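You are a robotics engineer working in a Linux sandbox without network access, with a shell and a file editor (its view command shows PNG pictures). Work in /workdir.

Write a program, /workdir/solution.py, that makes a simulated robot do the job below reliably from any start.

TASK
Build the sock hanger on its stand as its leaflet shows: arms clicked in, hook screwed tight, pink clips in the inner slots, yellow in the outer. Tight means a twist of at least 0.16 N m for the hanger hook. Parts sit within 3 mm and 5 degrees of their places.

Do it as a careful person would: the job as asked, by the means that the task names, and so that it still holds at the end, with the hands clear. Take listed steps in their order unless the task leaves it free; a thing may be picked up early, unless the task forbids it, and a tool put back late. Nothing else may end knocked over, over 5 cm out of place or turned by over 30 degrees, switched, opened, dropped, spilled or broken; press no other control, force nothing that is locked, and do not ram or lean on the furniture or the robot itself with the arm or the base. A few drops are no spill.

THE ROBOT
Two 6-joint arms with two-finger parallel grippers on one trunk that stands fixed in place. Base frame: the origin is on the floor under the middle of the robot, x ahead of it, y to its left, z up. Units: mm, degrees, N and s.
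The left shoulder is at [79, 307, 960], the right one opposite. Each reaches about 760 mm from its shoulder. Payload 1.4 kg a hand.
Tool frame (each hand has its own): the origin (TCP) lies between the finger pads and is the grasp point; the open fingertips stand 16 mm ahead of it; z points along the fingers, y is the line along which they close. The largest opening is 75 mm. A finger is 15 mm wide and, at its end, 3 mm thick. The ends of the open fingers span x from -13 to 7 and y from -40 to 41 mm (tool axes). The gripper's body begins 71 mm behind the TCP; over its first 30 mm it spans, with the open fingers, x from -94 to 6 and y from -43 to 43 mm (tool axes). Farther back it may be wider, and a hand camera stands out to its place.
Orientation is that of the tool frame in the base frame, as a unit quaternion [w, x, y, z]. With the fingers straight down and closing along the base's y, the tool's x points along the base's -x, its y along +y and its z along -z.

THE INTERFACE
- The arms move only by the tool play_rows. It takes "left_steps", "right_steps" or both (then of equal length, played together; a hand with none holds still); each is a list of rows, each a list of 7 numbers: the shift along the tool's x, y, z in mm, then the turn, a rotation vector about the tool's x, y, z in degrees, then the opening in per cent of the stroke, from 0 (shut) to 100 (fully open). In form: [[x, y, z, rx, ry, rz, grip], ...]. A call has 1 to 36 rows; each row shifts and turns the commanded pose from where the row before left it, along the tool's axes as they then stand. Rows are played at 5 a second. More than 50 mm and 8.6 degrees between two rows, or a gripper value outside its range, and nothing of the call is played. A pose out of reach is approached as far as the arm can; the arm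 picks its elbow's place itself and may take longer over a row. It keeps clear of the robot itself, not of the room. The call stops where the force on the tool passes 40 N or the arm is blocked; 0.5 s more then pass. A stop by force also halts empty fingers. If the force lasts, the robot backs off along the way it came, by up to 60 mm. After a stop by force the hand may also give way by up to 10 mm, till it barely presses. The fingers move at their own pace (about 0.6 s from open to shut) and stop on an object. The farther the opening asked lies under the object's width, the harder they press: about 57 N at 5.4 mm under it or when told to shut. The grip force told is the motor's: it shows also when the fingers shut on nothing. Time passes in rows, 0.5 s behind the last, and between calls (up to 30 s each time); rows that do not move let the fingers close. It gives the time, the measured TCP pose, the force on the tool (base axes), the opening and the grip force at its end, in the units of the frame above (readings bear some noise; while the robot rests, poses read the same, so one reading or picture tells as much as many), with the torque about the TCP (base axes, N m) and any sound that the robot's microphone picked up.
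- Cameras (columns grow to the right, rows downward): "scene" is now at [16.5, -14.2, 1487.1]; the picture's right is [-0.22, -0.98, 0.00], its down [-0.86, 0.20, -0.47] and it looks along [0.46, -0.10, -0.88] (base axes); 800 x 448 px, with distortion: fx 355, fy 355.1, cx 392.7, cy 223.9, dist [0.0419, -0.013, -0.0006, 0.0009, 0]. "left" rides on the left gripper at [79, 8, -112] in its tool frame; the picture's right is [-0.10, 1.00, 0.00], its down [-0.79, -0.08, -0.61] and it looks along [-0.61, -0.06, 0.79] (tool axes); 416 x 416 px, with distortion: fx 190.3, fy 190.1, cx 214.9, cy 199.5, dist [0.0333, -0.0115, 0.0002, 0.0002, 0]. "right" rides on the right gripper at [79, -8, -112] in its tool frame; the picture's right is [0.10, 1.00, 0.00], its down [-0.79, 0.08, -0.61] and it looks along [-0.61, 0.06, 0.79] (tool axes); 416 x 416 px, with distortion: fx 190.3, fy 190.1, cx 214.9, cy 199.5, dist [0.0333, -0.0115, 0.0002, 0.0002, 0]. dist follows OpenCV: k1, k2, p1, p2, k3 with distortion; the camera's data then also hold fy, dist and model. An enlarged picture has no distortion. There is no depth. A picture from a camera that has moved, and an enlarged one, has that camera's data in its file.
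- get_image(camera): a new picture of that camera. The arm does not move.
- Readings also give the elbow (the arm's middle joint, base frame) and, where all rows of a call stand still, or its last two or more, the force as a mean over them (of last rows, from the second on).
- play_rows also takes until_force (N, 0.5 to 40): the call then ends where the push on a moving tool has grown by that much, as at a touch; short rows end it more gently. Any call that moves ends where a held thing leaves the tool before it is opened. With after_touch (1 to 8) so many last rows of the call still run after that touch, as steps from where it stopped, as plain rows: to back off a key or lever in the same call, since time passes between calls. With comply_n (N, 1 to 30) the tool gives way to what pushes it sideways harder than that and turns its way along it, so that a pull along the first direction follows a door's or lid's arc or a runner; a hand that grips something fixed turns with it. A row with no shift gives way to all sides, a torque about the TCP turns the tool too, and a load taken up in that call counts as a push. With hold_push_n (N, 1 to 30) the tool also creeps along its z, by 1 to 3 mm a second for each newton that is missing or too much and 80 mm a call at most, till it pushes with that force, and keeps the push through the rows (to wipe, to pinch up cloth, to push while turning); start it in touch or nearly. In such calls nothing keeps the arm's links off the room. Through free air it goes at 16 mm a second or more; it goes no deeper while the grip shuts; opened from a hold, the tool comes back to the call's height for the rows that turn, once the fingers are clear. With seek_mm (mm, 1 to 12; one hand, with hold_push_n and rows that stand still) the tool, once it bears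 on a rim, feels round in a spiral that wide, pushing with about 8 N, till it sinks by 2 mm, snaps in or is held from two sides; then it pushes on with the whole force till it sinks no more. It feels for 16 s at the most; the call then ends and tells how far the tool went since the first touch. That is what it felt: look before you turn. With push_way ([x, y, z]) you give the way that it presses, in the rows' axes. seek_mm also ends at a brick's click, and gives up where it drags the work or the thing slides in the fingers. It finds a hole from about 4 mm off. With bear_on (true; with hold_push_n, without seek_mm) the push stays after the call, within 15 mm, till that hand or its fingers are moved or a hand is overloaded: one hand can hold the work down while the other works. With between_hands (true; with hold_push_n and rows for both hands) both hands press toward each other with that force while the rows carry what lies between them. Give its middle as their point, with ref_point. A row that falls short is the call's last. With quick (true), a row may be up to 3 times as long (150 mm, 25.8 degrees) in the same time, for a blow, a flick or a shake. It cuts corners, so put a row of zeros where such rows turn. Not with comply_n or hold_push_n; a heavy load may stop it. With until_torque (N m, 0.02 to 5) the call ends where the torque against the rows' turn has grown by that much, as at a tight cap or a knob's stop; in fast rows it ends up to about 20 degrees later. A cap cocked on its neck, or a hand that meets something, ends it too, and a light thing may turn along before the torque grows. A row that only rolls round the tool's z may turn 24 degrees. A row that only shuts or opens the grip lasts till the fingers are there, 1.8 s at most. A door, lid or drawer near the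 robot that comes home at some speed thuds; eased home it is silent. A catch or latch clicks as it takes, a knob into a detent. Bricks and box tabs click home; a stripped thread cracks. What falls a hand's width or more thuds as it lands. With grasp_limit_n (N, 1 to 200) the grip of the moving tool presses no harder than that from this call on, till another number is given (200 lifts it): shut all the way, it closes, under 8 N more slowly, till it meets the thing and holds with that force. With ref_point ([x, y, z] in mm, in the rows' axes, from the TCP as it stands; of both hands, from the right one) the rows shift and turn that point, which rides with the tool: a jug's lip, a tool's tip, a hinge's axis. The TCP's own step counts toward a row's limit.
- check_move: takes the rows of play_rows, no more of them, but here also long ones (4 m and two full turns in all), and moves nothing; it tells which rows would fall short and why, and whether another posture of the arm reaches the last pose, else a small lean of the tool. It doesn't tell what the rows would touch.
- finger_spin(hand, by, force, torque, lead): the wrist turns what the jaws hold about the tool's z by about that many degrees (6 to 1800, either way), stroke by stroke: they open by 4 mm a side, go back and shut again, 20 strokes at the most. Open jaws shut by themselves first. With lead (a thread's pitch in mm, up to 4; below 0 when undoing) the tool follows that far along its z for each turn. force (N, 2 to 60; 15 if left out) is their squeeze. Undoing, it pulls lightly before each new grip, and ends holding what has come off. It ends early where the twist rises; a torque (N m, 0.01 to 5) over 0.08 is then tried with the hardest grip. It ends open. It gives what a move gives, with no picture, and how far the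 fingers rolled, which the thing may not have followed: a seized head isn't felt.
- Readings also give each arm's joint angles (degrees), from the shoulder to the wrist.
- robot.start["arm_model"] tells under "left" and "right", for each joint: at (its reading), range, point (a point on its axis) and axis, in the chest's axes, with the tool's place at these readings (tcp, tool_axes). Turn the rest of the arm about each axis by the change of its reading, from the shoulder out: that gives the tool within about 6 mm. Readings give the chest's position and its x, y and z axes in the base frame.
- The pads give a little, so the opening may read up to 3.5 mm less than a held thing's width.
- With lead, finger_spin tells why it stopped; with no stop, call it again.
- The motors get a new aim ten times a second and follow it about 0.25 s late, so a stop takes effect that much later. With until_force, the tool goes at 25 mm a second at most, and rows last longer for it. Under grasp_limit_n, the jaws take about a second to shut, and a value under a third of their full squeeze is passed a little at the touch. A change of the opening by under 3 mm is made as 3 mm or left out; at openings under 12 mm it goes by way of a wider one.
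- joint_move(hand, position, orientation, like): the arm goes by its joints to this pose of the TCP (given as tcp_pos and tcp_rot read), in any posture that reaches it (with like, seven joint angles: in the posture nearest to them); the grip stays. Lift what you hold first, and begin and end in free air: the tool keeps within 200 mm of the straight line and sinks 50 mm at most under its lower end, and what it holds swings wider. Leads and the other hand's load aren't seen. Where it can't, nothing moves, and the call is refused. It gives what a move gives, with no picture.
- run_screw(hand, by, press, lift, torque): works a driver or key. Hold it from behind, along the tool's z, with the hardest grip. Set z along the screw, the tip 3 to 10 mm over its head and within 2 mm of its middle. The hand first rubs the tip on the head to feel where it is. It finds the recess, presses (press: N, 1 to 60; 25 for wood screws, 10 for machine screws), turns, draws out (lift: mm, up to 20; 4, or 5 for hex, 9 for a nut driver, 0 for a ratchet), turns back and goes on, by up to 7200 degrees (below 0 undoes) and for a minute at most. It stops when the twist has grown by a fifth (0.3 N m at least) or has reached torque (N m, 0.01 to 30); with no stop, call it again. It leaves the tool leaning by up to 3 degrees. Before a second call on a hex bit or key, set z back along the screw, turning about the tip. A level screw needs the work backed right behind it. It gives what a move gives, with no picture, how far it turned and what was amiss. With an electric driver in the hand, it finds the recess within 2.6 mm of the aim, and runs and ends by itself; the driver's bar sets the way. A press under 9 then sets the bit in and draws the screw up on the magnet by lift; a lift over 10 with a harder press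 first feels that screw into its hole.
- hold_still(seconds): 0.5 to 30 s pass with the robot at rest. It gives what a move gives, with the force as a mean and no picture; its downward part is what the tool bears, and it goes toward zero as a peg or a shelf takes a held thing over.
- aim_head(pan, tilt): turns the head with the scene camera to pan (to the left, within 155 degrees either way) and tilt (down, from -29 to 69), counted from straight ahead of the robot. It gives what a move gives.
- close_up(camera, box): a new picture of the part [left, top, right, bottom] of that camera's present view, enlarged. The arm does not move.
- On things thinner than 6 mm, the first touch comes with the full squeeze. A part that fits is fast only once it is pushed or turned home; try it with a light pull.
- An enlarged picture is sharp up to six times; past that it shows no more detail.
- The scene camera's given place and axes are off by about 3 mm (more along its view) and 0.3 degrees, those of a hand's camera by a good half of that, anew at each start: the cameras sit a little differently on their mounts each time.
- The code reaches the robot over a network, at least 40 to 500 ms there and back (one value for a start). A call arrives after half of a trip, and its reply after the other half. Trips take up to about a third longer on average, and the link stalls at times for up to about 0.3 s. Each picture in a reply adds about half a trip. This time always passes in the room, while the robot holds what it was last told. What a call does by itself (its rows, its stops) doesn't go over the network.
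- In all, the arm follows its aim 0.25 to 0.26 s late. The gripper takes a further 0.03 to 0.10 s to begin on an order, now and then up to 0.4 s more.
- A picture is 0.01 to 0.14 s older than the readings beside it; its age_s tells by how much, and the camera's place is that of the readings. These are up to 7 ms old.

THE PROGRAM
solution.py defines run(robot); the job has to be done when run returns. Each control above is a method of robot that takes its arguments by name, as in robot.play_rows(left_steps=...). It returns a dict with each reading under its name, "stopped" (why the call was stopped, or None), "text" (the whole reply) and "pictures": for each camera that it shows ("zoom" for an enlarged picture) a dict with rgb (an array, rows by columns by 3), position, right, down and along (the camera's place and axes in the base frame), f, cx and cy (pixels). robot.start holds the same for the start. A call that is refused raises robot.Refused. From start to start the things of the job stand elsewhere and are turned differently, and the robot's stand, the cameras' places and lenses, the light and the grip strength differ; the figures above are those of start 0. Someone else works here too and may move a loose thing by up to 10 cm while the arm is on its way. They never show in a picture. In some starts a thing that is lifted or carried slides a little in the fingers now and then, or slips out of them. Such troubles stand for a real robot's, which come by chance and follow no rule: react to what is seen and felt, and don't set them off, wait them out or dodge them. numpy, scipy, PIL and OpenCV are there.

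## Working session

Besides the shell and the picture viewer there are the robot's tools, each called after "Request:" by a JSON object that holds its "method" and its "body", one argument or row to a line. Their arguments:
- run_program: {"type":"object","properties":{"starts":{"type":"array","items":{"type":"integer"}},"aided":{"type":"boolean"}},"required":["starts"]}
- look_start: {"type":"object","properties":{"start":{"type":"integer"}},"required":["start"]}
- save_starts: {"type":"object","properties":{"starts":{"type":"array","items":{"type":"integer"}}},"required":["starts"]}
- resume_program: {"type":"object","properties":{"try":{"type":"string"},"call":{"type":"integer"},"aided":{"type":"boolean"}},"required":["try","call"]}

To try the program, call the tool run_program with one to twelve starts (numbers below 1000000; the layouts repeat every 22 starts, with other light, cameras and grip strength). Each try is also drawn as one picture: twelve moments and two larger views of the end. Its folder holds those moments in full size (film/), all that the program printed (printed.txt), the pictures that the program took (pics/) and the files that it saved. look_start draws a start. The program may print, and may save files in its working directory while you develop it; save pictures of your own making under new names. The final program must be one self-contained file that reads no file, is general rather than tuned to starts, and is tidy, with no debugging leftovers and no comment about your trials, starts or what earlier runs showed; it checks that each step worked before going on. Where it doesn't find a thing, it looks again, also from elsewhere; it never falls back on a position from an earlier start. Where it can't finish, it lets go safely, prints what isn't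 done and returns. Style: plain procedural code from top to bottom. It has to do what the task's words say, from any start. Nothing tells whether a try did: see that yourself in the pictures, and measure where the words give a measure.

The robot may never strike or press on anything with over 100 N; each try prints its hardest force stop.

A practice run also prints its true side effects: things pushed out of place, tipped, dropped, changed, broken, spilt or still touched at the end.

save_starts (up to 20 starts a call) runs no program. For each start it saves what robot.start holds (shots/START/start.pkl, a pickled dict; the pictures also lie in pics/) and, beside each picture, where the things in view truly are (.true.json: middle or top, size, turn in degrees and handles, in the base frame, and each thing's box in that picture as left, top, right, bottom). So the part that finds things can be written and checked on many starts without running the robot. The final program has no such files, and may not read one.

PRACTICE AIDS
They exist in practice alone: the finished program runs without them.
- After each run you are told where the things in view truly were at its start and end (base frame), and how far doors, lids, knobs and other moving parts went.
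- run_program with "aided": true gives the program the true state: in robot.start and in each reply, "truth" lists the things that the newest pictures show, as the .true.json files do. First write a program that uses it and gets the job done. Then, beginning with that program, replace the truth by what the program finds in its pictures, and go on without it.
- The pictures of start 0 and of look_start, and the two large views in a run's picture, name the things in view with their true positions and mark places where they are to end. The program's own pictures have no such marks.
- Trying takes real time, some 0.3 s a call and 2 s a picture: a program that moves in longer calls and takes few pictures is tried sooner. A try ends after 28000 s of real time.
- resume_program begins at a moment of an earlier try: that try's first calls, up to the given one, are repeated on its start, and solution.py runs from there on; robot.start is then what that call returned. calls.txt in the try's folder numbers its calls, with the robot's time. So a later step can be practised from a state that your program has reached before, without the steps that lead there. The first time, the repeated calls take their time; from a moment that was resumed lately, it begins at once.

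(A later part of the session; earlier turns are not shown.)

```bash
cd /workdir; for f in runs/059*/log.txt runs/061*/log.txt; do echo $(echo $f | cut -c6-17) $(grep "^stroke" $f | tail -4 | awk '{printf "%s/%s ", $4,$5}') "| way-in swings:" $(grep "way in" $f | sed 's/[][]/ /g' | awk '$4+0!=0 {printf "%s(%s) ", $4, $5}') "| pops" $(grep -c "heard: pop" $f) "turned" $(grep -c turned $f); done; for s in 156 159 151; do echo "=== $s"; grep -n -B12 -A3 "^Setback" runs/061_start$s/log.txt | grep -v "check (" | cut -c1-200; done
```

```text
059_start132 9.5/-8.1 9.54/-9.5 9.49/-10.1 9.49/-12.4 | way-in swings: | pops 0 turned 0
059_start133 9.53/-7.5 9.49/-8.9 9.47/-9.8 9.5/-12.0 | way-in swings: | pops 0 turned 0
059_start134 9.44/-6.4 9.35/-8.4 9.32/-9.7 9.27/-10.8 | way-in swings: | pops 0 turned 0
059_start135 9.43/-8.1 9.42/-8.8 9.4/-11.1 9.37/-11.8 | way-in swings: | pops 0 turned 0
059_start136 9.53/-8.3 9.51/-9.4 9.55/-10.0 9.61/-10.7 | way-in swings: | pops 1 turned 0
059_start137 9.38/-8.2 9.32/-9.2 9.33/-10.0 9.33/-10.4 | way-in swings: | pops 0 turned 0
059_start138 9.53/-8.1 9.47/-8.4 9.5/-10.6 9.52/-11.3 | way-in swings: | pops 0 turned 0
059_start139 9.7/-8.8 9.68/-9.5 9.67/-10.5 9.64/-13.2 | way-in swings: | pops 0 turned 0
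059_start140 9.35/-8.2 9.29/-8.8 9.4/-11.1 9.43/-11.5 | way-in swings: | pops 0 turned 0
059_start141 9.44/-7.1 9.4/-7.2 9.38/-10.1 9.47/-11.9 | way-in swings: | pops 0 turned 0
059_start142 9.58/-6.9 9.67/-9.1 9.67/-10.4 9.62/-11.2 | way-in swings: | pops 0 turned 0
059_start143 9.38/-7.0 9.31/-9.0 9.29/-9.8 9.27/-11.9 | way-in swings: | pops 0 turned 0
061_start144 9.79/-5.9 9.67/-6.3 9.72/-10.6 9.83/-12.4 | way-in swings: | pops 1 turned 0
061_start145 9.49/-7.9 9.52/-8.9 9.56/-11.1 9.57/-11.3 | way-in swings: | pops 0 turned 0
061_start146 9.33/-8.5 9.35/-9.1 9.38/-11.0 9.39/-10.8 | way-in swings: | pops 0 turned 0
061_start147 9.46/-8.2 9.5/-9.1 9.55/-10.9 9.56/-11.5 | way-in swings: | pops 0 turned 0
061_start148 9.43/-8.7 9.42/-9.4 9.42/-10.8 9.47/-12.1 | way-in swings: | pops 0 turned 0
061_start149 9.47/-8.0 9.53/-9.1 9.55/-11.2 9.58/-14.9 | way-in swings: | pops 0 turned 0
061_start150 9.36/-8.2 9.38/-9.4 9.46/-12.2 9.53/-11.8 | way-in swings: | pops 0 turned 0
061_start151 9.32/-8.5 9.26/-9.4 9.23/-9.8 9.23/-11.9 | way-in swings: | pops 0 turned 0
061_start152 9.31/-8.8 9.31/-9.7 9.27/-11.9 9.27/-11.8 | way-in swings: | pops 1 turned 0
061_start153 9.39/-8.8 9.33/-8.8 9.3/-10.7 9.31/-12.1 | way-in swings: -6.(91.6) | pops 0 turned 0
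061_start156 9.48/-9.2 9.51/-8.3 9.49/-9.6 9.44/-10.0 | way-in swings: -12.(6.0) -6.(10.0) | pops 0 turned 0
061_start159 9.58/-5.6 9.56/-6.1 9.54/-10.0 9.49/-10.6 | way-in swings: | pops 0 turned 0
=== 156
487-   held pink 0.84 282 [ 0.09 -0.16 -0.03  0.16 -0.53 -0.  ]
488-   fit 218 see_slot l 0.78 314 [ 0.05  0.22 -0.8  -0.64  0.19  2.49]
489-   fit 219 in_hand l 0.83 210 [ 0.27 -1.52 -0.96 -0.82 -0.15 -0.  ]
490-   held pink 0.82 211 [ 0.34 -2.54 -0.97 -0.83 -0.22 -1.99]
491-   fit 220 see_slot l 0.89 245 [ 0.89 -0.97 -0.58 -0.79 -0.01  0.51]
492-   fit 221 see_slot l 0.92 229 [ 0.34 -1.24  0.48 -0.66 -0.16  0.47]
493-   fit 222 see_slot l 0.9 210 [ 0.69  0.28  0.36 -0.66 -0.27  0.74]
494-short 1.3 6.5
495-   fit 223 see_slot l 0.89 193 [ 1.5   0.31 -0.09 -0.32 -0.35  0.68]
496-short 0.8 7.3
497-   fit 224 see_slot l 0.0 0 [-0.  0. -0. -0. -0. -0.]
498-   fit 225 see_slot l 0.0 0 [-0.  0. -0. -0. -0. -0.]
499:Setback: the hand's camera does not make out an arm's slot
500-   way 6 [882, 901, 919, 917, 918, 921, 982] 4.0
=== 159
147-   play#215 into_pocket 26 l t 433.0 [577.85  -5.14 821.97]  F [-14.    8.5  26.7] op 10.5  ['heard: snap']
148---- call 219 real 432
149-440.0 arm table [488. 237. 733.] left -> pocket ('arm', 1)  7 -91 50 [14.2, 8.0, 6.3]
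150-   way 17 [864, 907, 916, 922, 924, 922, 915, 904, 841] 2.0
151-   fit 28 find l 0.89 258 [-1.46 -0.18 -1.15  0.48 -0.28  0.14]
152-   fit 29 find l 0.82 244 [-0.36 -1.14  0.06  0.08  0.22  0.14]
153-   fit 30 in_hand l 0.72 178 [-0.11 -0.79  0.03 -0.08 -0.01  0.37]
154-   held arm 0.72 178 [-0.11 -0.79  0.03 -0.08 -0.01  0.37]
155-   way 112 [786, 802, 825, 824, 824, 825, 825, 871, 887] 23.0
156-   fit 31 in_hand l 0.71 179 [-0.01 -0.07 -0.1  -0.05 -0.03 -0.08]
157-   held arm 0.71 179 [-0.01 -0.07 -0.1  -0.05 -0.03 -0.08]
158-   fit 32 see_hub l 0.96 107 [-1.01 -1.97 -0.27  0.39  0.24 -1.54]
159:Setback: the part sits so in the fingers that the hand cannot bring it to its place
160-   way 85 [856, 897, 881, 883, 883, 840, 797, 777] 7.0
161-   way 17 [783, 863, 901, 918, 916, 915, 917, 922, 983] 2.0
--
520-   held pink 0.89 316 [-0.16 -0.16 -0.24 -1.29 -1.87 -0.04]
521-   way in [0. 0.] 6.0
522-   way 150 [855, 907, 932, 920, 920, 946, 964, 935] 24.0
523-   fit 210 in_hand l 0.85 318 [-0.15  0.4  -0.05 -0.76  0.12 -0.01]
524-   held pink 0.85 318 [-0.15  0.4  -0.05 -0.76  0.12 -0.01]
525-   fit 211 see_slot l 0.87 315 [-1.32 -1.37 -0.59 -0.7   0.1  -0.23]
526-   fit 212 in_hand l 0.88 258 [-0.4   1.15 -0.45 -0.18  0.01 -0.01]
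527-   held pink 0.88 258 [-0.4   1.15 -0.45 -0.18  0.01 -0.01]
528-   fit 213 see_slot l 0.96 115 [ 0.38  0.36  0.31 -0.45  0.11  0.16]
529-   fit 214 see_slot l 0.98 110 [ 0.68  0.88 -0.24 -0.27  0.2   0.56]
530-   fit 215 see_slot l 0.0 0 [-3.7  -2.19  0.96 -0.    0.   -0.  ]
531-   fit 216 see_slot l 0.0 0 [-7.36 -3.8   7.01 -0.   -0.   -6.  ]
532:Setback: the hand's camera does not make out an arm's slot
533-   way 1222 [838, 913, 967, 1023, 1011, 947, 905, 885, 869, 856, 821, 786] 1003.0
534-   way 18 [779, 859, 920, 923, 925, 925, 923, 922, 920, 919, 979] 2.0
=== 151
25-   fit 5 see_hub r 0.94 602 [ 3.59 -0.22  1.72  0.1  -0.02  0.18]
26-   fit 6 see_hub r 0.94 579 [ 2.88  0.98  1.15 -0.23 -0.15 -0.27]
27-down r t 112.4 [563.07 -89.12 832.19] [-0.24  0.9   0.95 -0.01  0.    0.07] F [7.7 2.9 5.2] op 10.8  
28-   play#77 into_pocket 10 r t 114.7 [563.17 -89.15 829.32]  F [ 4.6  1.9 12.4] op 10.8  
29-peg 0 [24.89  0.16 -1.91]
30-   play#78 into_pocket 26 r t 116.9 [562.7  -88.83 823.91]  F [-6.3 -3.4 25. ] op 10.8  ['heard: snap']
31---- call 82 real 136
32-122.7 arm table [367. 247. 733.] left -> table None via  40 19 [0.0, 10.8]
33-   way 7 [868, 915, 930, 939, 940, 933, 918, 948] 1.0
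34-   way 19 [1010, 925, 906, 906, 906, 885, 805] 2.0
35-   fit 7 find l 0.7 289 [ 8.65  0.99 12.64 -0.8   2.35 -2.06]
36-   fit 8 find l 0.57 308 [-0.66  1.45  1.61 -1.06  0.69 -1.12]
37:Setback: the fingers did not get the arm part
38-   way 16 [789, 869, 910, 911, 911, 909, 969] 2.0
40-   leaflet 0.97 730 [33.58 -0.17 -0.8   0.   -0.   -0.11]
```

```bash
cd /workdir; python3 - <<'E'
import cv2,numpy as np,os
fs=['runs/061_start156/fit%d.jpg'%i for i in (222,223,224,225)]+['runs/061_start159/fit%d.jpg'%i for i in (211,214,215,216)]
ims=[cv2.resize(cv2.imread(f),(480,480)) if os.path.exists(f) else np.zeros((480,480,3),np.uint8) for f in fs]
cv2.imwrite('/tmp/v.png',np.vstack([np.hstack(ims[:4]),np.hstack(ims[4:])]))
E
sed -n '476,486p' runs/061_start156/log.txt | cut -c1-160;  sed -n '512,520p' runs/061_start159/log.txt | cut -c1-160; cat src/30_fit.py
```

```text
   fit 212 find l 0.87 292 [ 2.67 -3.48 -0.69  0.25 -0.24  0.05]
   fit 213 find l 0.91 304 [-0.1   0.42 -0.12  1.08  0.54  0.05]
   fit 214 see_slot l 0.71 282 [-0.95  1.   -0.42  1.77  0.28  0.68]
out 8.0 1.0
   fit 215 see_slot l 0.71 317 [ 1.37  1.72 -0.94  1.44  0.22  0.26]
out -4.9 2.1
   fit 216 in_hand l 0.52 340 [-0.85  0.6   0.59 -0.12  2.46  0.02]
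   held pink 0.85 283 [-0.58  0.12  0.7   0.82  1.44 14.  ]
   way in [  0. -12.] 6.0
   way 153 [911, 949, 1009, 1030, 1010, 950] 24.0
   fit 217 in_hand l 0.84 282 [ 0.09 -0.16 -0.03  0.16 -0.53 -0.  ]
block 42.8 [0. 0. 0.]
--- call 747 real 1395
1422.1 pink hole [ 415. -185.  798.] left -> slot ('pink', 0)   -41 65 [15.7, 0.2, 0.1, 0.0, 0.0, 0.4]
   way 10 [1009, 927, 917, 926, 930, 929, 924, 917, 908, 847] 1.0
   fit 207 find l 0.87 298 [13.55  0.45  0.44 -3.22 10.78  0.33]
   fit 208 find l 0.87 294 [12.88 -1.89 -1.08  2.94 12.78 -0.39]
   settle 4 [ 0.39 -1.61  0.18  0.12 -0.01 -0.25] 19
   fit 209 in_hand l 0.89 316 [-0.16 -0.16 -0.24 -1.29 -1.87 -0.04]
   held pink 0.89 316 [-0.16 -0.16 -0.24 -1.29 -1.87 -0.04]


# ---------------------------------------------------------------- fitting shapes to pictures
# "view" is a shape's frame in the camera's frame; "cover" lists solids, in the camera's frame, that may hide it.

def hidden(points, eye, solids, margin):
    hit = np.zeros(len(points), bool)
    ways = eye - points
    for planes in solids:
        depth, rate = points @ planes[:, :3].T + planes[:, 3] - margin, ways @ planes[:, :3].T
        cross = -depth / np.where(rate == 0, 1e-9, rate)
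        hit |= np.where(rate < 0, cross, 0).max(1).clip(0) < np.where(rate >= 0, cross, 1).min(1).clip(None, 1)
    return hit


def in_sight(picture, shape, view, cover=(), border=4):
    """The edge points that should show: their rows, spots and normals in the picture."""
    edges = shape[0]
    eye = inv(view)[:3, 3]
    ways = eye - edges[:, :3]
    ways /= np.linalg.norm(ways, axis=1)[:, None]
    a, b = (ways * edges[:, 6:9]).sum(1), (ways * edges[:, 9:12]).sum(1)
    points = apply(view, edges[:, :3])
    rows = np.flatnonzero(((a * b < 0) | ((edges[:, 12] == 0) & (np.minimum(a, b) > 0.15))) & (points[:, 2] > 20))
    spots = pixels(picture, points[rows])
    rows = rows[((spots > border) & (spots < np.array(picture["rgb"].shape[1::-1]) - border)).all(1)]
    rows = rows[~hidden(edges[rows, :3], eye, shape[1], -0.15)]
    rows = rows[~hidden(points[rows], np.zeros(3), cover, 1.0)]
    spots = pixels(picture, points[rows])
    along = pixels(picture, apply(view, edges[rows, :3] + 0.3 * edges[rows, 3:6])) - spots
    length = np.linalg.norm(along, axis=1)
    plain = length * points[rows, 2] > 0.06 * picture["f"]
    return rows[plain], spots[plain], (along[plain] / length[plain, None])[:, ::-1] * (-1, 1)


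def toned(picture):
    """The picture smoothed, with its dark parts lifted."""
    if "toned" not in picture:
        picture["toned"] = 14 * np.sqrt(cv2.GaussianBlur(picture["rgb"].astype(np.float32), (0, 0), 0.8) + 20)
    return picture["toned"]


def nearest_edges(picture, spots, normals, span):
    """How far along its normal each spot is from an edge of the picture, and that edge's weight."""
    steps = np.arange(-span - 1, span + 1.01, 0.5)
    profile = 0
    for side in (-1.5, 0, 1.5):
        grid = ((spots + side * normals[:, ::-1] * (1, -1))[:, None] + steps[None, :, None] * normals[:, None]).astype(np.float32)
        profile += cv2.remap(toned(picture), grid[..., 0], grid[..., 1], cv2.INTER_LINEAR, borderMode=cv2.BORDER_REPLICATE) / 3
    slope, steps = np.linalg.norm(profile[:, 2:] - profile[:, :-2], axis=2), steps[1:-1]
    peaks = (slope[:, 1:-1] >= slope[:, :-2]) & (slope[:, 1:-1] > slope[:, 2:])
    merit = peaks * np.minimum(slope[:, 1:-1], 18) * np.exp(-(steps[1:-1] / span) ** 2)
    i, j = np.arange(len(spots)), merit.argmax(1) + 1
    a, b, c = slope[i, j - 1], slope[i, j], slope[i, j + 1]
    offsets = steps[j] + np.clip(0.25 * (a - c) / np.minimum(a - 2 * b + c, -1e-6), -0.5, 0.5)
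    return offsets, np.clip((b - 2) / 8, 0, 1) * (merit.max(1) > 0)


def refine(picture, shape, view, cover=(), give=(10, 10, 10, 6, 6, 6), spans=(8, 6, 4, 3, 2, 2)):
    """Pulls a shape onto the picture's edges; give is how far (mm, degrees) it may be from view.

    Returns the new view, the share of its edges found, their count and the fit's information matrix."""
    step, stiffness = np.zeros(6), np.diag(1 / np.array(give, float) ** 2)
    for span in spans:
        rows, spots, normals = in_sight(picture, shape, nudged(view, step), cover)
        if len(rows) < 12:
            return dict(view=view, share=0.0, count=0, info=np.zeros((6, 6)))
        offsets, weights = nearest_edges(picture, spots, normals, span)
        points = shape[0][rows, :3]
        slopes = np.array([((pixels(picture, apply(nudged(view, step + d), points)) - spots) * normals).sum(1) / 0.01
                           for d in np.eye(6) * 0.01]).T
        change, scale = np.zeros(6), max(0.5, span / 4)
        for k in range(8):
            trust = 0.3 * weights / (1 + ((slopes @ change - offsets) / (scale * (3 if k < 2 else 1))) ** 2)
            info = slopes.T @ (slopes * trust[:, None])
            change = np.linalg.solve(info + stiffness, slopes.T @ (trust * offsets) - stiffness @ step)
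        step = step + change
    share = float(np.mean((abs(slopes @ change - offsets) < 1.2) & (weights > 0.15)))
    return dict(view=nudged(view, step), share=share, count=len(rows), info=info)


def edge_maps(picture, shrink):
    """For eight directions, how plainly the shrunk picture has an edge across each."""
    key = ("maps", shrink)
    if key not in picture:
        small = cv2.resize(toned(picture), None, fx=1 / shrink, fy=1 / shrink, interpolation=cv2.INTER_AREA)
        dx, dy = cv2.Sobel(small, cv2.CV_32F, 1, 0) / 4, cv2.Sobel(small, cv2.CV_32F, 0, 1) / 4
        slope = np.array([np.linalg.norm(dx * np.cos(a) + dy * np.sin(a), axis=2) for a in np.arange(8) * np.pi / 8], np.float32)
        plain = np.clip((slope - 2 * np.roll(slope, 4, 0) - 2) / 25, 0, 1)
        picture[key] = np.array([cv2.GaussianBlur(m, (0, 0), 1.0) for m in plain - 0.5 * plain.mean(0)])
    return picture[key]


def slide(picture, shape, view, cover, reach, shrink):
    """The best of all sideways shifts of a view, up to reach pixels: its merit and the shifted view."""
    rows, spots, normals = in_sight(picture, shape, view, cover, -reach / 2)
    if len(rows) < 12:
        return -1.0, view
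    few = np.linspace(0, len(rows) - 1, min(len(rows), 240)).astype(int)
    n = int(reach / shrink) + 1
    maps = np.pad(edge_maps(picture, shrink), ((0, 0), (2 * n + 2,) * 2, (2 * n + 2,) * 2))
    corners = np.round((spots[few] + 0.5) / shrink - 0.5).astype(int) + n + 2
    ways = np.round(np.arctan2(normals[few, 1], normals[few, 0]) * 8 / np.pi).astype(int) % 8
    merit = sum(maps[k, y:y + 2 * n + 1, x:x + 2 * n + 1] for k, (x, y) in zip(ways, corners)) / len(few)
    shift = (np.array(np.unravel_index(merit.argmax(), merit.shape)[::-1]) - n) * shrink
    middle = apply(view, shape[0][rows, :3]).mean(0)
    way = rays(picture, pixels(picture, middle) + shift)[0]
    return float(merit.max() * np.sqrt(len(rows))), pose(unit(way) * size(middle) - middle) @ view


def search(picture, shape, views, reach, cover=(), give=(10, 10, 10, 6, 6, 6), grain=1.2):
    """The best fit among several guessed views, each of which may be off sideways by reach (mm)."""
    scale = picture["f"] / apply(views[0], shape[0][:, :3].mean(0))[2]
    shrink = int(np.clip(round(grain * scale), 1, 8))
    tries = sorted((slide(picture, shape, v, cover, reach * scale, shrink) for v in views), key=lambda t: -t[0])
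    spans = [s for s in (12, 8, 6, 4) if s <= 2 * shrink + 2] + [3, 3, 2, 2]
    fits = [refine(picture, shape, view, cover, give, spans) for _, view in tries[:2 + len(tries) // 8] + [(0, views[0])]]
    return max(fits, key=lambda fit: (fit["share"] - 0.3) * fit["count"])
```

View /tmp/v.png

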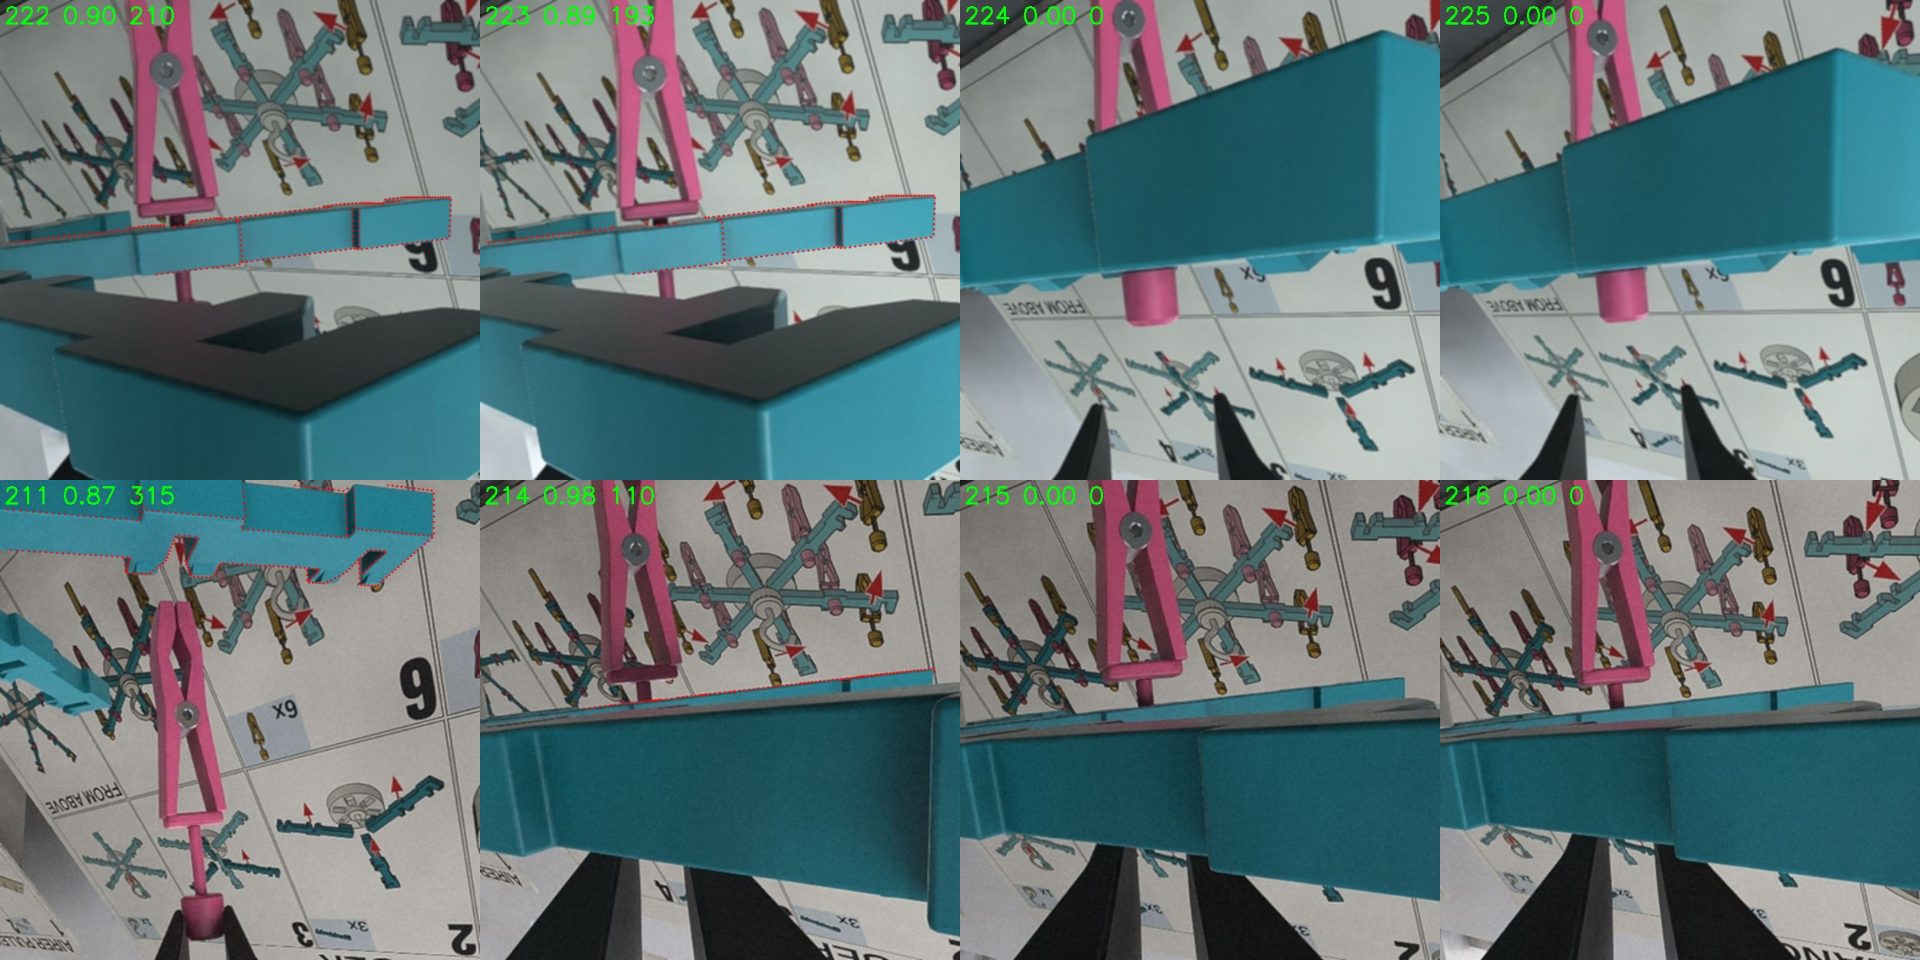

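```bash
cd /workdir; ls; wc -l src/*; cat tools/final.sh; cat tools/build.sh; diff -r src src_c18 && echo same
```

```text
__pycache__
exp
pics
runs
shots
solution.py
src
src_c10
src_c11
src_c12
src_c13
src_c14
src_c15
src_c16
src_c18
src_c8
src_c9
start0
tools
   207 src/10_geom.py
   180 src/20_shape.py
    73 src/25_kit.py
   118 src/30_fit.py
   183 src/40_move.py
   116 src/50_start.py
   150 src/55_world.py
   310 src/60_survey.py
   290 src/70_plan.py
   227 src/75_carry.py
   538 src/80_build.py
  2392 total
#!/bin/bash
cd /workdir; cat src/*.py | grep -v '#dbg$' > solution.py; python3 -m py_compile solution.py && wc -l solution.py; python3 -m pyflakes solution.py 2>/dev/null
#!/bin/bash
# build.sh [experiment.py]
cd /workdir; cat src/*.py "$@" > solution.py; python3 -m py_compile solution.py && wc -l solution.py
same
```

```bash
cd /workdir; cat src/70_plan*
```

```text
# ---------------------------------------------------------------- choosing hand, grip and way

HOP = 7.0
ROLLS = (0, 3, -3, 5, -5, 7, -7, 9, -9)


def way_out(stop, maps):
    """The shift that takes a part out of its slot or from under the hanger; None where it can be lifted straight."""
    points = points_of(stop)
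    if stop["site"] == "slot":
        return slot_way(stop) * (15 + ((frame_of(stop)[:3, 3] - points) @ slot_way(stop)).max()) + 5 * UP
    low = stop["site"] == "table" and points[:, 2].max() < HUB_TOP
    if low and (maps[2][cells(points[from_hub(points) < 155])] > HUB_TOP).any():
        nearest = (points[from_hub(points).argmin()] - now["hub"][:3, 3]) * (1, 1, 0)
        return unit(nearest) * 158 - nearest + UP * min(25, HUB_TOP - 6 - points[:, 2].max())


def gape(stop):
    """How wide the fingers come apart for a part at a stop."""
    return 50 if stop["kind"] == "hook" and lean(frame_of(stop)) > 45 else KIT[stop["kind"]]["wide"]


def rolling(tools):
    """How awkward it is that one finger stands lower than the other."""
    return (tools[..., 2, 1] / 0.4) ** 2


def efforts(stop, maps, picking):
    """For each hand and grip, how awkward it is to hold a part at a stop."""
    kit, frame = KIT[stop["kind"]], frame_of(stop)
    tools = frame @ kit["grips"]
    steep = tools[..., 2, 2] < dict(stud=-0.62, slot=-0.08, hole=-0.08).get(stop["site"], -0.49)
    usable = kit["fine"] & steep & (rolling(tools) < 2.4)
    if stop["site"] == "pocket":
        usable &= TILTS >= -10
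    lift, side = dict(slot=75, hole=90).get(stop["site"], 20), way_out(stop, maps)
    width = gape(stop) if picking or stop["site"] != "pocket" else 20
    cost = np.full((2, *usable.shape), np.inf)
    for i, hand in enumerate(HANDS):
        cost[i][usable] = effort(hand, tools[usable], width, maps, lift, side)
        for turn in (-20, -40, -60) if stop["site"] == "stud" else ():
            cost[i][usable] = np.maximum(cost[i][usable], effort(hand, frame @ spin(turn) @ kit["grips"][usable], width, maps))
    edge_on = (stop["site"] == "slot") * (abs(tools[..., 2, :] @ (79, 0, -112, 1) - HUB_TOP + 1) < 12)
    return cost + rolling(tools) + 4 * edge_on + stop.get("strain", 0) + 4 * (side is not None and stop["site"] == "table")


def tipped(cost):
    """Efforts for setting the hook down on a slant, from which it drops upright."""
    padded = np.pad(cost, ((0, 0), (0, 0), (6, 6)), constant_values=np.inf)
    return np.array([padded[..., 6 + k:6 + k + cost.shape[2]] + (k / 3) ** 2 for k in range(-6, 7)])


def slanting(stop):
    return stop["kind"] == "hook" and stop["site"] == "table" and lean(stop["frame"]) < 10


def elbow_room(maps):
    """A map of how far it is to the nearest thing."""
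    return cv2.distanceTransform((maps[0] <= TABLE).astype(np.uint8), cv2.DIST_L2, 3) * CELL


def free_spots(maps):
    """Some spots of the bare table, clear of the hanger."""
    grid = np.stack(np.meshgrid(np.arange(240, 700, 20), np.arange(-400, 420, 20), [TABLE]), -1).reshape(-1, 3)
    grid = grid[(from_hub(grid) > 175) & np.all([on_ground(grid + (*step, 0)) for step in circle(45, 8)], axis=0)]
    free, spots = np.minimum(elbow_room(maps)[cells(grid)], 90) - grid[:, 0] / 25, []
    while len(spots) < 12 and free.max() > 8:
        spots.append(grid[free.argmax()])
        free[np.linalg.norm(grid - spots[-1], axis=1) < 55] = 0
    return spots


def bare(points, maps):
    return on_ground(points).all() and maps[2][cells(points)].max() <= TABLE


def table_stops(kind, maps, anyhow=False):
    """Stops on the bare table, where a part can be set down to be taken anew. As a rule, an arm is put on its feet."""
    rests = KIT[kind]["rests"][1:None if anyhow else 2] if kind == "arm" else KIT[kind]["rests"]
    frames = [spin(yaw, spot) @ rest for spot in free_spots(maps) for rest in rests for yaw in range(0, 360, 20)]
    return [dict(kind=kind, site="table", frame=frame, strain=3 * ramp((inv(now["table"]) @ frame)[0, 3], -190, -290))
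            for frame in frames if bare(apply(frame, KIT[kind]["points"]), maps)]


def slot_stops(kind):
    """Stops in the free slots, where a clip can hang to be taken anew."""
    return [on_hanger(kind, k, yaw) for k in vacant(kind) for yaw in range(0, 360, 20) if kind in SLOT_RADIUS]


def askew(stop, roll):
    """A pocket entered with the arm rolled a little, which its play allows and which gains reach."""
    local = stop["local"] @ pose((0, 0, -9), (roll, 0, 0)) @ pose((0, 0, 9))
    return dict(stop, local=local, frame=hanger() @ local, strain=abs(roll) * 0.7)


def open_goals(kind):
    """The free places for a kind of part; each is a list of stops that are all equally right.

    As in the leaflet, three arms go into every other pocket first."""
    free = [k for k in range(COUNTS[kind]) if (kind, k) not in now["built"]]
    if kind == "arm" and 3 < len(free) < 6:
        free = [k for k in free if ("arm", (k + 2) % 6) in now["built"] or ("arm", (k + 4) % 6) in now["built"]]
    if kind == "arm":
        return [[askew(on_hanger(kind, k), roll) for roll in ROLLS] for k in free]
    return [[on_hanger(kind, k, yaw) for yaw in range(0, 360, 20 if kind == "hook" else 180)] for k in free]


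def routes(things, urgent=(), aside=()):
    """For each free place, the first move on the easiest way there; the most awkward place comes first.

    A way has up to two stops between. With aside (parts to keep clear of), it begins with one on the table.
    A move is the place's name, the thing, the hand, the grip, the stop and the slant at which to let go there."""
    kind, habit = things[0]["kind"], ((abs(TILTS) - 25) / 45) ** 2 + 0.5 * (TILTS < 0)
    picks = np.array([efforts(thing, reliefs(thing), True) + habit for thing in things])
    haste = np.reshape([20 * among(thing, urgent) for thing in things], (-1, 1, 1, 1))
    maps, moves, stops = reliefs(*things[:len(things) == 1]), [], None
    for goal in open_goals(kind):
        ends = np.array([efforts(stop, maps, False) for stop in goal])
        options, onward, name = goal, ends, goal[0]["name"]
        if aside or (picks + ends.min(0) - haste).min() > HOP - haste.max():
            if stops is None:
                later = reliefs(*things[:len(things) == 1], more=aside)
                stops = [] if aside else slot_stops(kind)
                stops += table_stops(kind, later) if aside or any(thing["site"] == "table" for thing in things) else []
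                takes = np.array([efforts(stop, later, True) for stop in stops]).reshape(-1, *ends.shape[1:])
                leaves = np.reshape([tipped(c).min(0) if slanting(stop) else c for stop, c in zip(stops, takes)], takes.shape)
            for _ in range(2):
                worth = HOP + (takes + habit + onward.min(0)).min((1, 2, 3))
                options = goal + [dict(stop, bound=name) for stop in stops]
                onward = np.concatenate([ends, leaves + worth[:, None, None, None]])
            onward[:len(goal)] += np.inf if aside else 0
        total = picks + onward.min(0)
        i, *grip = np.unravel_index((total - haste).argmin(), total.shape)
        stop = options[onward[(slice(None), *grip)].argmin()]
        slant = 5 * (tipped(efforts(stop, later, True))[(slice(None), *grip)].argmin() - 6) if slanting(stop) else 0
        urge = total.min() * (-1 if aside else 1) + 1000 * (things[i].get("bound") == name)
        if total.min() < np.inf:
            moves.append((urge, name, things[i], HANDS[grip[0]], KIT[kind]["grips"][grip[1], grip[2]], stop, slant))
        now["log"] = now.get("log", []) + [round(float(total.min()), 1)]  #dbg
    return [move_[1:] for move_ in sorted(moves, key=lambda move_: -move_[0])]


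def hindered(things, arms):
    """The things that get harder to take once these arms stand."""
    return [thing for thing in things if arms and
            efforts(thing, reliefs(thing, more=arms), True).min() > efforts(thing, reliefs(thing), True).min() + 2.5]


def grounded(kind, frame):
    return raised(frame, TABLE - apply(frame, KIT[kind]["bulk"])[:, 2].min())


def odd_grips(thing):
    """Grips on the thin stretches of a part as it lies, in the part's frame. They may be somewhat askew."""
    kind, frame = thing["kind"], thing["frame"]
    along, outline = bearing(frame[:3, :3] @ KIT[kind]["long"]), KIT[kind]["shape"][0][::4, :3]
    tools = np.array([spin(along + way + yaw, spot) @ pose(turn=(roll, 0, 0)) @ pinch((0, 0, 1.5), 0, tilt)
                      for spot in apply(frame, KIT[kind]["stretches"]) for way in (0, 180) for yaw in range(-40, 41, 20)
                      for roll in range(-30, 31, 15) for tilt in range(-36, 61, 12)])
    lifted = np.array([over_table(tool, ODD_WIDE, TABLE) for tool in tools])
    odd = inv(frame) @ lifted[np.linalg.norm((lifted - tools)[:, :3, 3], axis=1) < 4]
    odd = odd[untouched(outline, odd, ODD_WIDE - 4)]
    return odd[untouched(outline, [squared(kind, grip) for grip in odd], ODD_THICK[1])]


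def fetch_move(thing):
    """The easiest way to set a part down handier with an odd grip: cost, hand, grip and the frame in which to let go.

    An arm on its side or back is stood on end, where the usual grips take it. If all else fails, a part is just laid nearer."""
    kind, maps, later = thing["kind"], reliefs(thing), reliefs(thing, more=arms_to_come())
    stops = table_stops(kind, later, True)
    frames = np.array([stop["frame"] for stop in stops]).reshape(-1, 4, 4)
    landing = np.array([efforts(stop, later, True).min() + stop["strain"]
                        + 2 * HOP * (kind not in SLOT_RADIUS and lean(stop["frame"]) > 30) for stop in stops])
    landing = np.minimum(landing, 32 + abs(frames[:, 0, :3] @ KIT[kind]["middle"] + frames[:, 0, 3] - 380) / 20)
    tops = (frames[:, 2, :3] @ KIT[kind]["points"].T).max(1, initial=0) + frames[:, 2, 3]
    odd, corners, best = odd_grips(thing), np.vstack(hand_parts(ODD_CLEAR)), (np.inf,)
    tools, skew = thing["frame"] @ odd, np.array([size(between(grip, squared(kind, grip))[3:]) for grip in odd])
    for hand in HANDS:
        picks = effort(hand, tools, ODD_WIDE, maps, 20, way_out(thing, maps)) + rolling(tools) + (skew / 18) ** 2
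        for i in np.argsort(picks):
            if picks[i] + landing.min(initial=np.inf) < best[0]:
                ends = frames @ squared(kind, odd[i])
                lifts = np.maximum(0, TABLE + 6 * (corners[:, 2] < -11) - ends[:, 2, :3] @ corners.T - ends[:, 2, 3:]).max(1)
                ends[:, 2, 3] += lifts
                total = picks[i] + landing + rolling(ends) + 2 * (1 + ends[:, 2, 2])
                total += (lifts / 6) ** 2 + ((tops - ends[:, 2, 3]) / 30) ** 2
                rows = np.argsort(total + np.maximum(0, 25 - reserve(hand, ends)) ** 2 / 20)[:30]
                for row, cost in zip(rows, total[rows] + effort(hand, ends[rows], ODD_CLEAR, maps, 40)):
                    best = min(best, (cost, hand, odd[i], frames[row]), key=lambda move_: move_[0])
    return best


def pushed(frame, radius, spot, way):
    """Where a thing slides, whose weight rests about that radius out, when a fingertip pushes a spot of it a short way."""
    way = (way @ frame[:3, :3])[:2]
    shift = (radius ** 2 * way + spot * (spot @ way)) / (radius ** 2 + spot @ spot)
    return frame @ spin(np.degrees(spot[0] * shift[1] - spot[1] * shift[0]) / radius ** 2, (*shift, 0))


def rakes(points, spot, floor, free):
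    """The shifts of a spot of a part that take it into the open, with their costs; the best come first."""
    def openness(places):
        return free[cells(places)].mean() + free[cells(places)].max() / 2 - places[:, 0].mean() / 12

    middle, found = pose(points.mean(0)), []
    lever, radius = (spot - middle[:3, 3])[:2], 1.2 * size(points[:, :2].std(0))
    for way in np.c_[circle(1, 24), np.zeros(24)]:
        frame, snags = middle, 0
        for distance in range(10, 170, 10):
            if (way @ frame[:3, :3])[:2] @ lever > 0.7 * size(lever) + 3:
                break
            frame = pushed(frame, radius, lever, 10 * way)
            moved = apply(frame @ inv(middle), points)
            snags += (floor[0][cells(moved)] > moved[:, 2] + 3).mean()
            gain = openness(moved) - openness(points)
            if gain > 4 and on_ground(moved).mean() >= on_ground(points).mean():
                found.append((40 * snags + distance / 40 - gain / 3, way * distance))
    return sorted(found, key=lambda rake_: rake_[0])[:24]


def rake_move(thing):
    """The easiest way to rake a part into the open with the shut fingertips: cost, hand and the tool's four poses.

    The fingers may reach under the hanger. They go in over the part, down behind it, and out along the table."""
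    points, maps, floor = apply(thing["frame"], KIT[thing["kind"]]["points"]), reliefs(thing), reliefs(thing, under=True)
    above = np.vstack([apply(hanger(), HUB_POINTS[::90])]
                      + [apply(frame_of(it), KIT[it["kind"]]["points"][::3]) for it in hung()])
    tips = np.array([spin(heading, 7.5 * UP) @ pose(turn=(roll, 0, 0)) @ pinch((0, 0, 0), 0, tilt)
                     for heading in range(-150, 151, 15) for roll in range(-40, 41, 20) for tilt in range(-36, 61, 12)])
    free, best = elbow_room(reliefs(thing, more=arms_to_come())).clip(None, 50), (np.inf,)
    for spot, hand in itertools.product(apply(thing["frame"], KIT[thing["kind"]]["stretches"]), HANDS):
        heights = points[np.linalg.norm(points[:, :2] - spot[:2], axis=1) < 16, 2]
        tools, hop = pose((*spot[:2], max(TABLE, heights.min()))) @ tips, np.ptp(heights) + 5
        starts = effort(hand, tools, 0, floor) + 2 * rolling(tools)
        rows = np.flatnonzero(starts < np.inf)
        rows = rows[untouched(above, tools[rows], 0, 3)]
        for cost, shift in rakes(points, spot, floor, free):
            if cost + starts[rows].min(initial=np.inf) < best[0]:
                total = cost + starts[rows] + effort(hand, pose(shift) @ tools[rows], 0, maps, hop)
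                for i in (i for i in np.argsort(total)[:20] if total[i] < best[0]):
                    line = np.array([pose(unit(shift) * along) @ tools[rows[i]] for along in np.arange(-48, size(shift) + 1, 4)])
                    line = line[untouched(points, line[:12], 0, 3.5).cumprod().sum() - 1:]
                    swept = np.concatenate([line[::3], raised(line[::3], hop)])
                    if (len(line) > 1 and reserve(hand, line[0]) > 3 and room(hand, swept, 0, floor).all()
                            and untouched(above, swept, 0, 2).all()):
                        best = total[i], hand, (raised(line[-1], hop), raised(line[0], hop), line[0], line[-1])
    return best


def stranded(limit):
    """The parts on the table that no usual grip takes with an effort under the limit."""
    return [thing for thing in now["things"] if thing["site"] == "table" and efforts(thing, reliefs(thing), True).min() > limit]


def arms_to_come():
    return [on_hanger("arm", k) for k in range(6) if ("arm", k) not in now["built"]]


def choose(kind):
    """The next move of a kind of part, if there is one. What an arm of the hanger would shut in is used or put aside before."""
    things = [thing for thing in now["things"] if thing["kind"] == kind]
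    if not things:
        raise lost("the next %s part" % kind)
    coming = arms_to_come()
    urgent = hindered([thing for thing in now["things"] if thing["site"] == "table" and "bound" not in thing], coming)
    fallen = [thing for thing in things if thing.get("fallen") or kind == "arm" and lean(thing["frame"]) > 30]
    moves = routes([thing for thing in things if thing["site"] == "slot"][:1] or things, urgent + fallen)
    if not moves:
        return None
    for name, thing, *rest in moves:
        if not hindered([other for other in urgent if other is not thing], [on_hanger(*name)]):
            return thing, *rest
    for thing in hindered([other for other in urgent if other is not moves[0][1]], [on_hanger(*moves[0][0])]):
        for move_ in routes([thing], aside=coming):
            return move_[1:]
    return moves[0][1:]


def clearing_move(kind):
    """The move that lays the nearest neighbour of a shut-in part aside."""
    shut_in = [thing for thing in now["things"] if thing["kind"] == kind]
    near = [(np.linalg.norm(points_of(thing)[::9, None, :2] - points_of(other)[::9, :2], axis=2).min(), other)
            for thing in shut_in for other in now["things"] if other["kind"] != kind and "local" not in other]
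    for gap, other in sorted(near, key=lambda pair: pair[0]):
        for move_ in routes([other], aside=shut_in + arms_to_come()) if gap < 70 else ():
            return move_[1:]
    raise Trouble("no way was found to bring the next %s part to its place" % kind)
```

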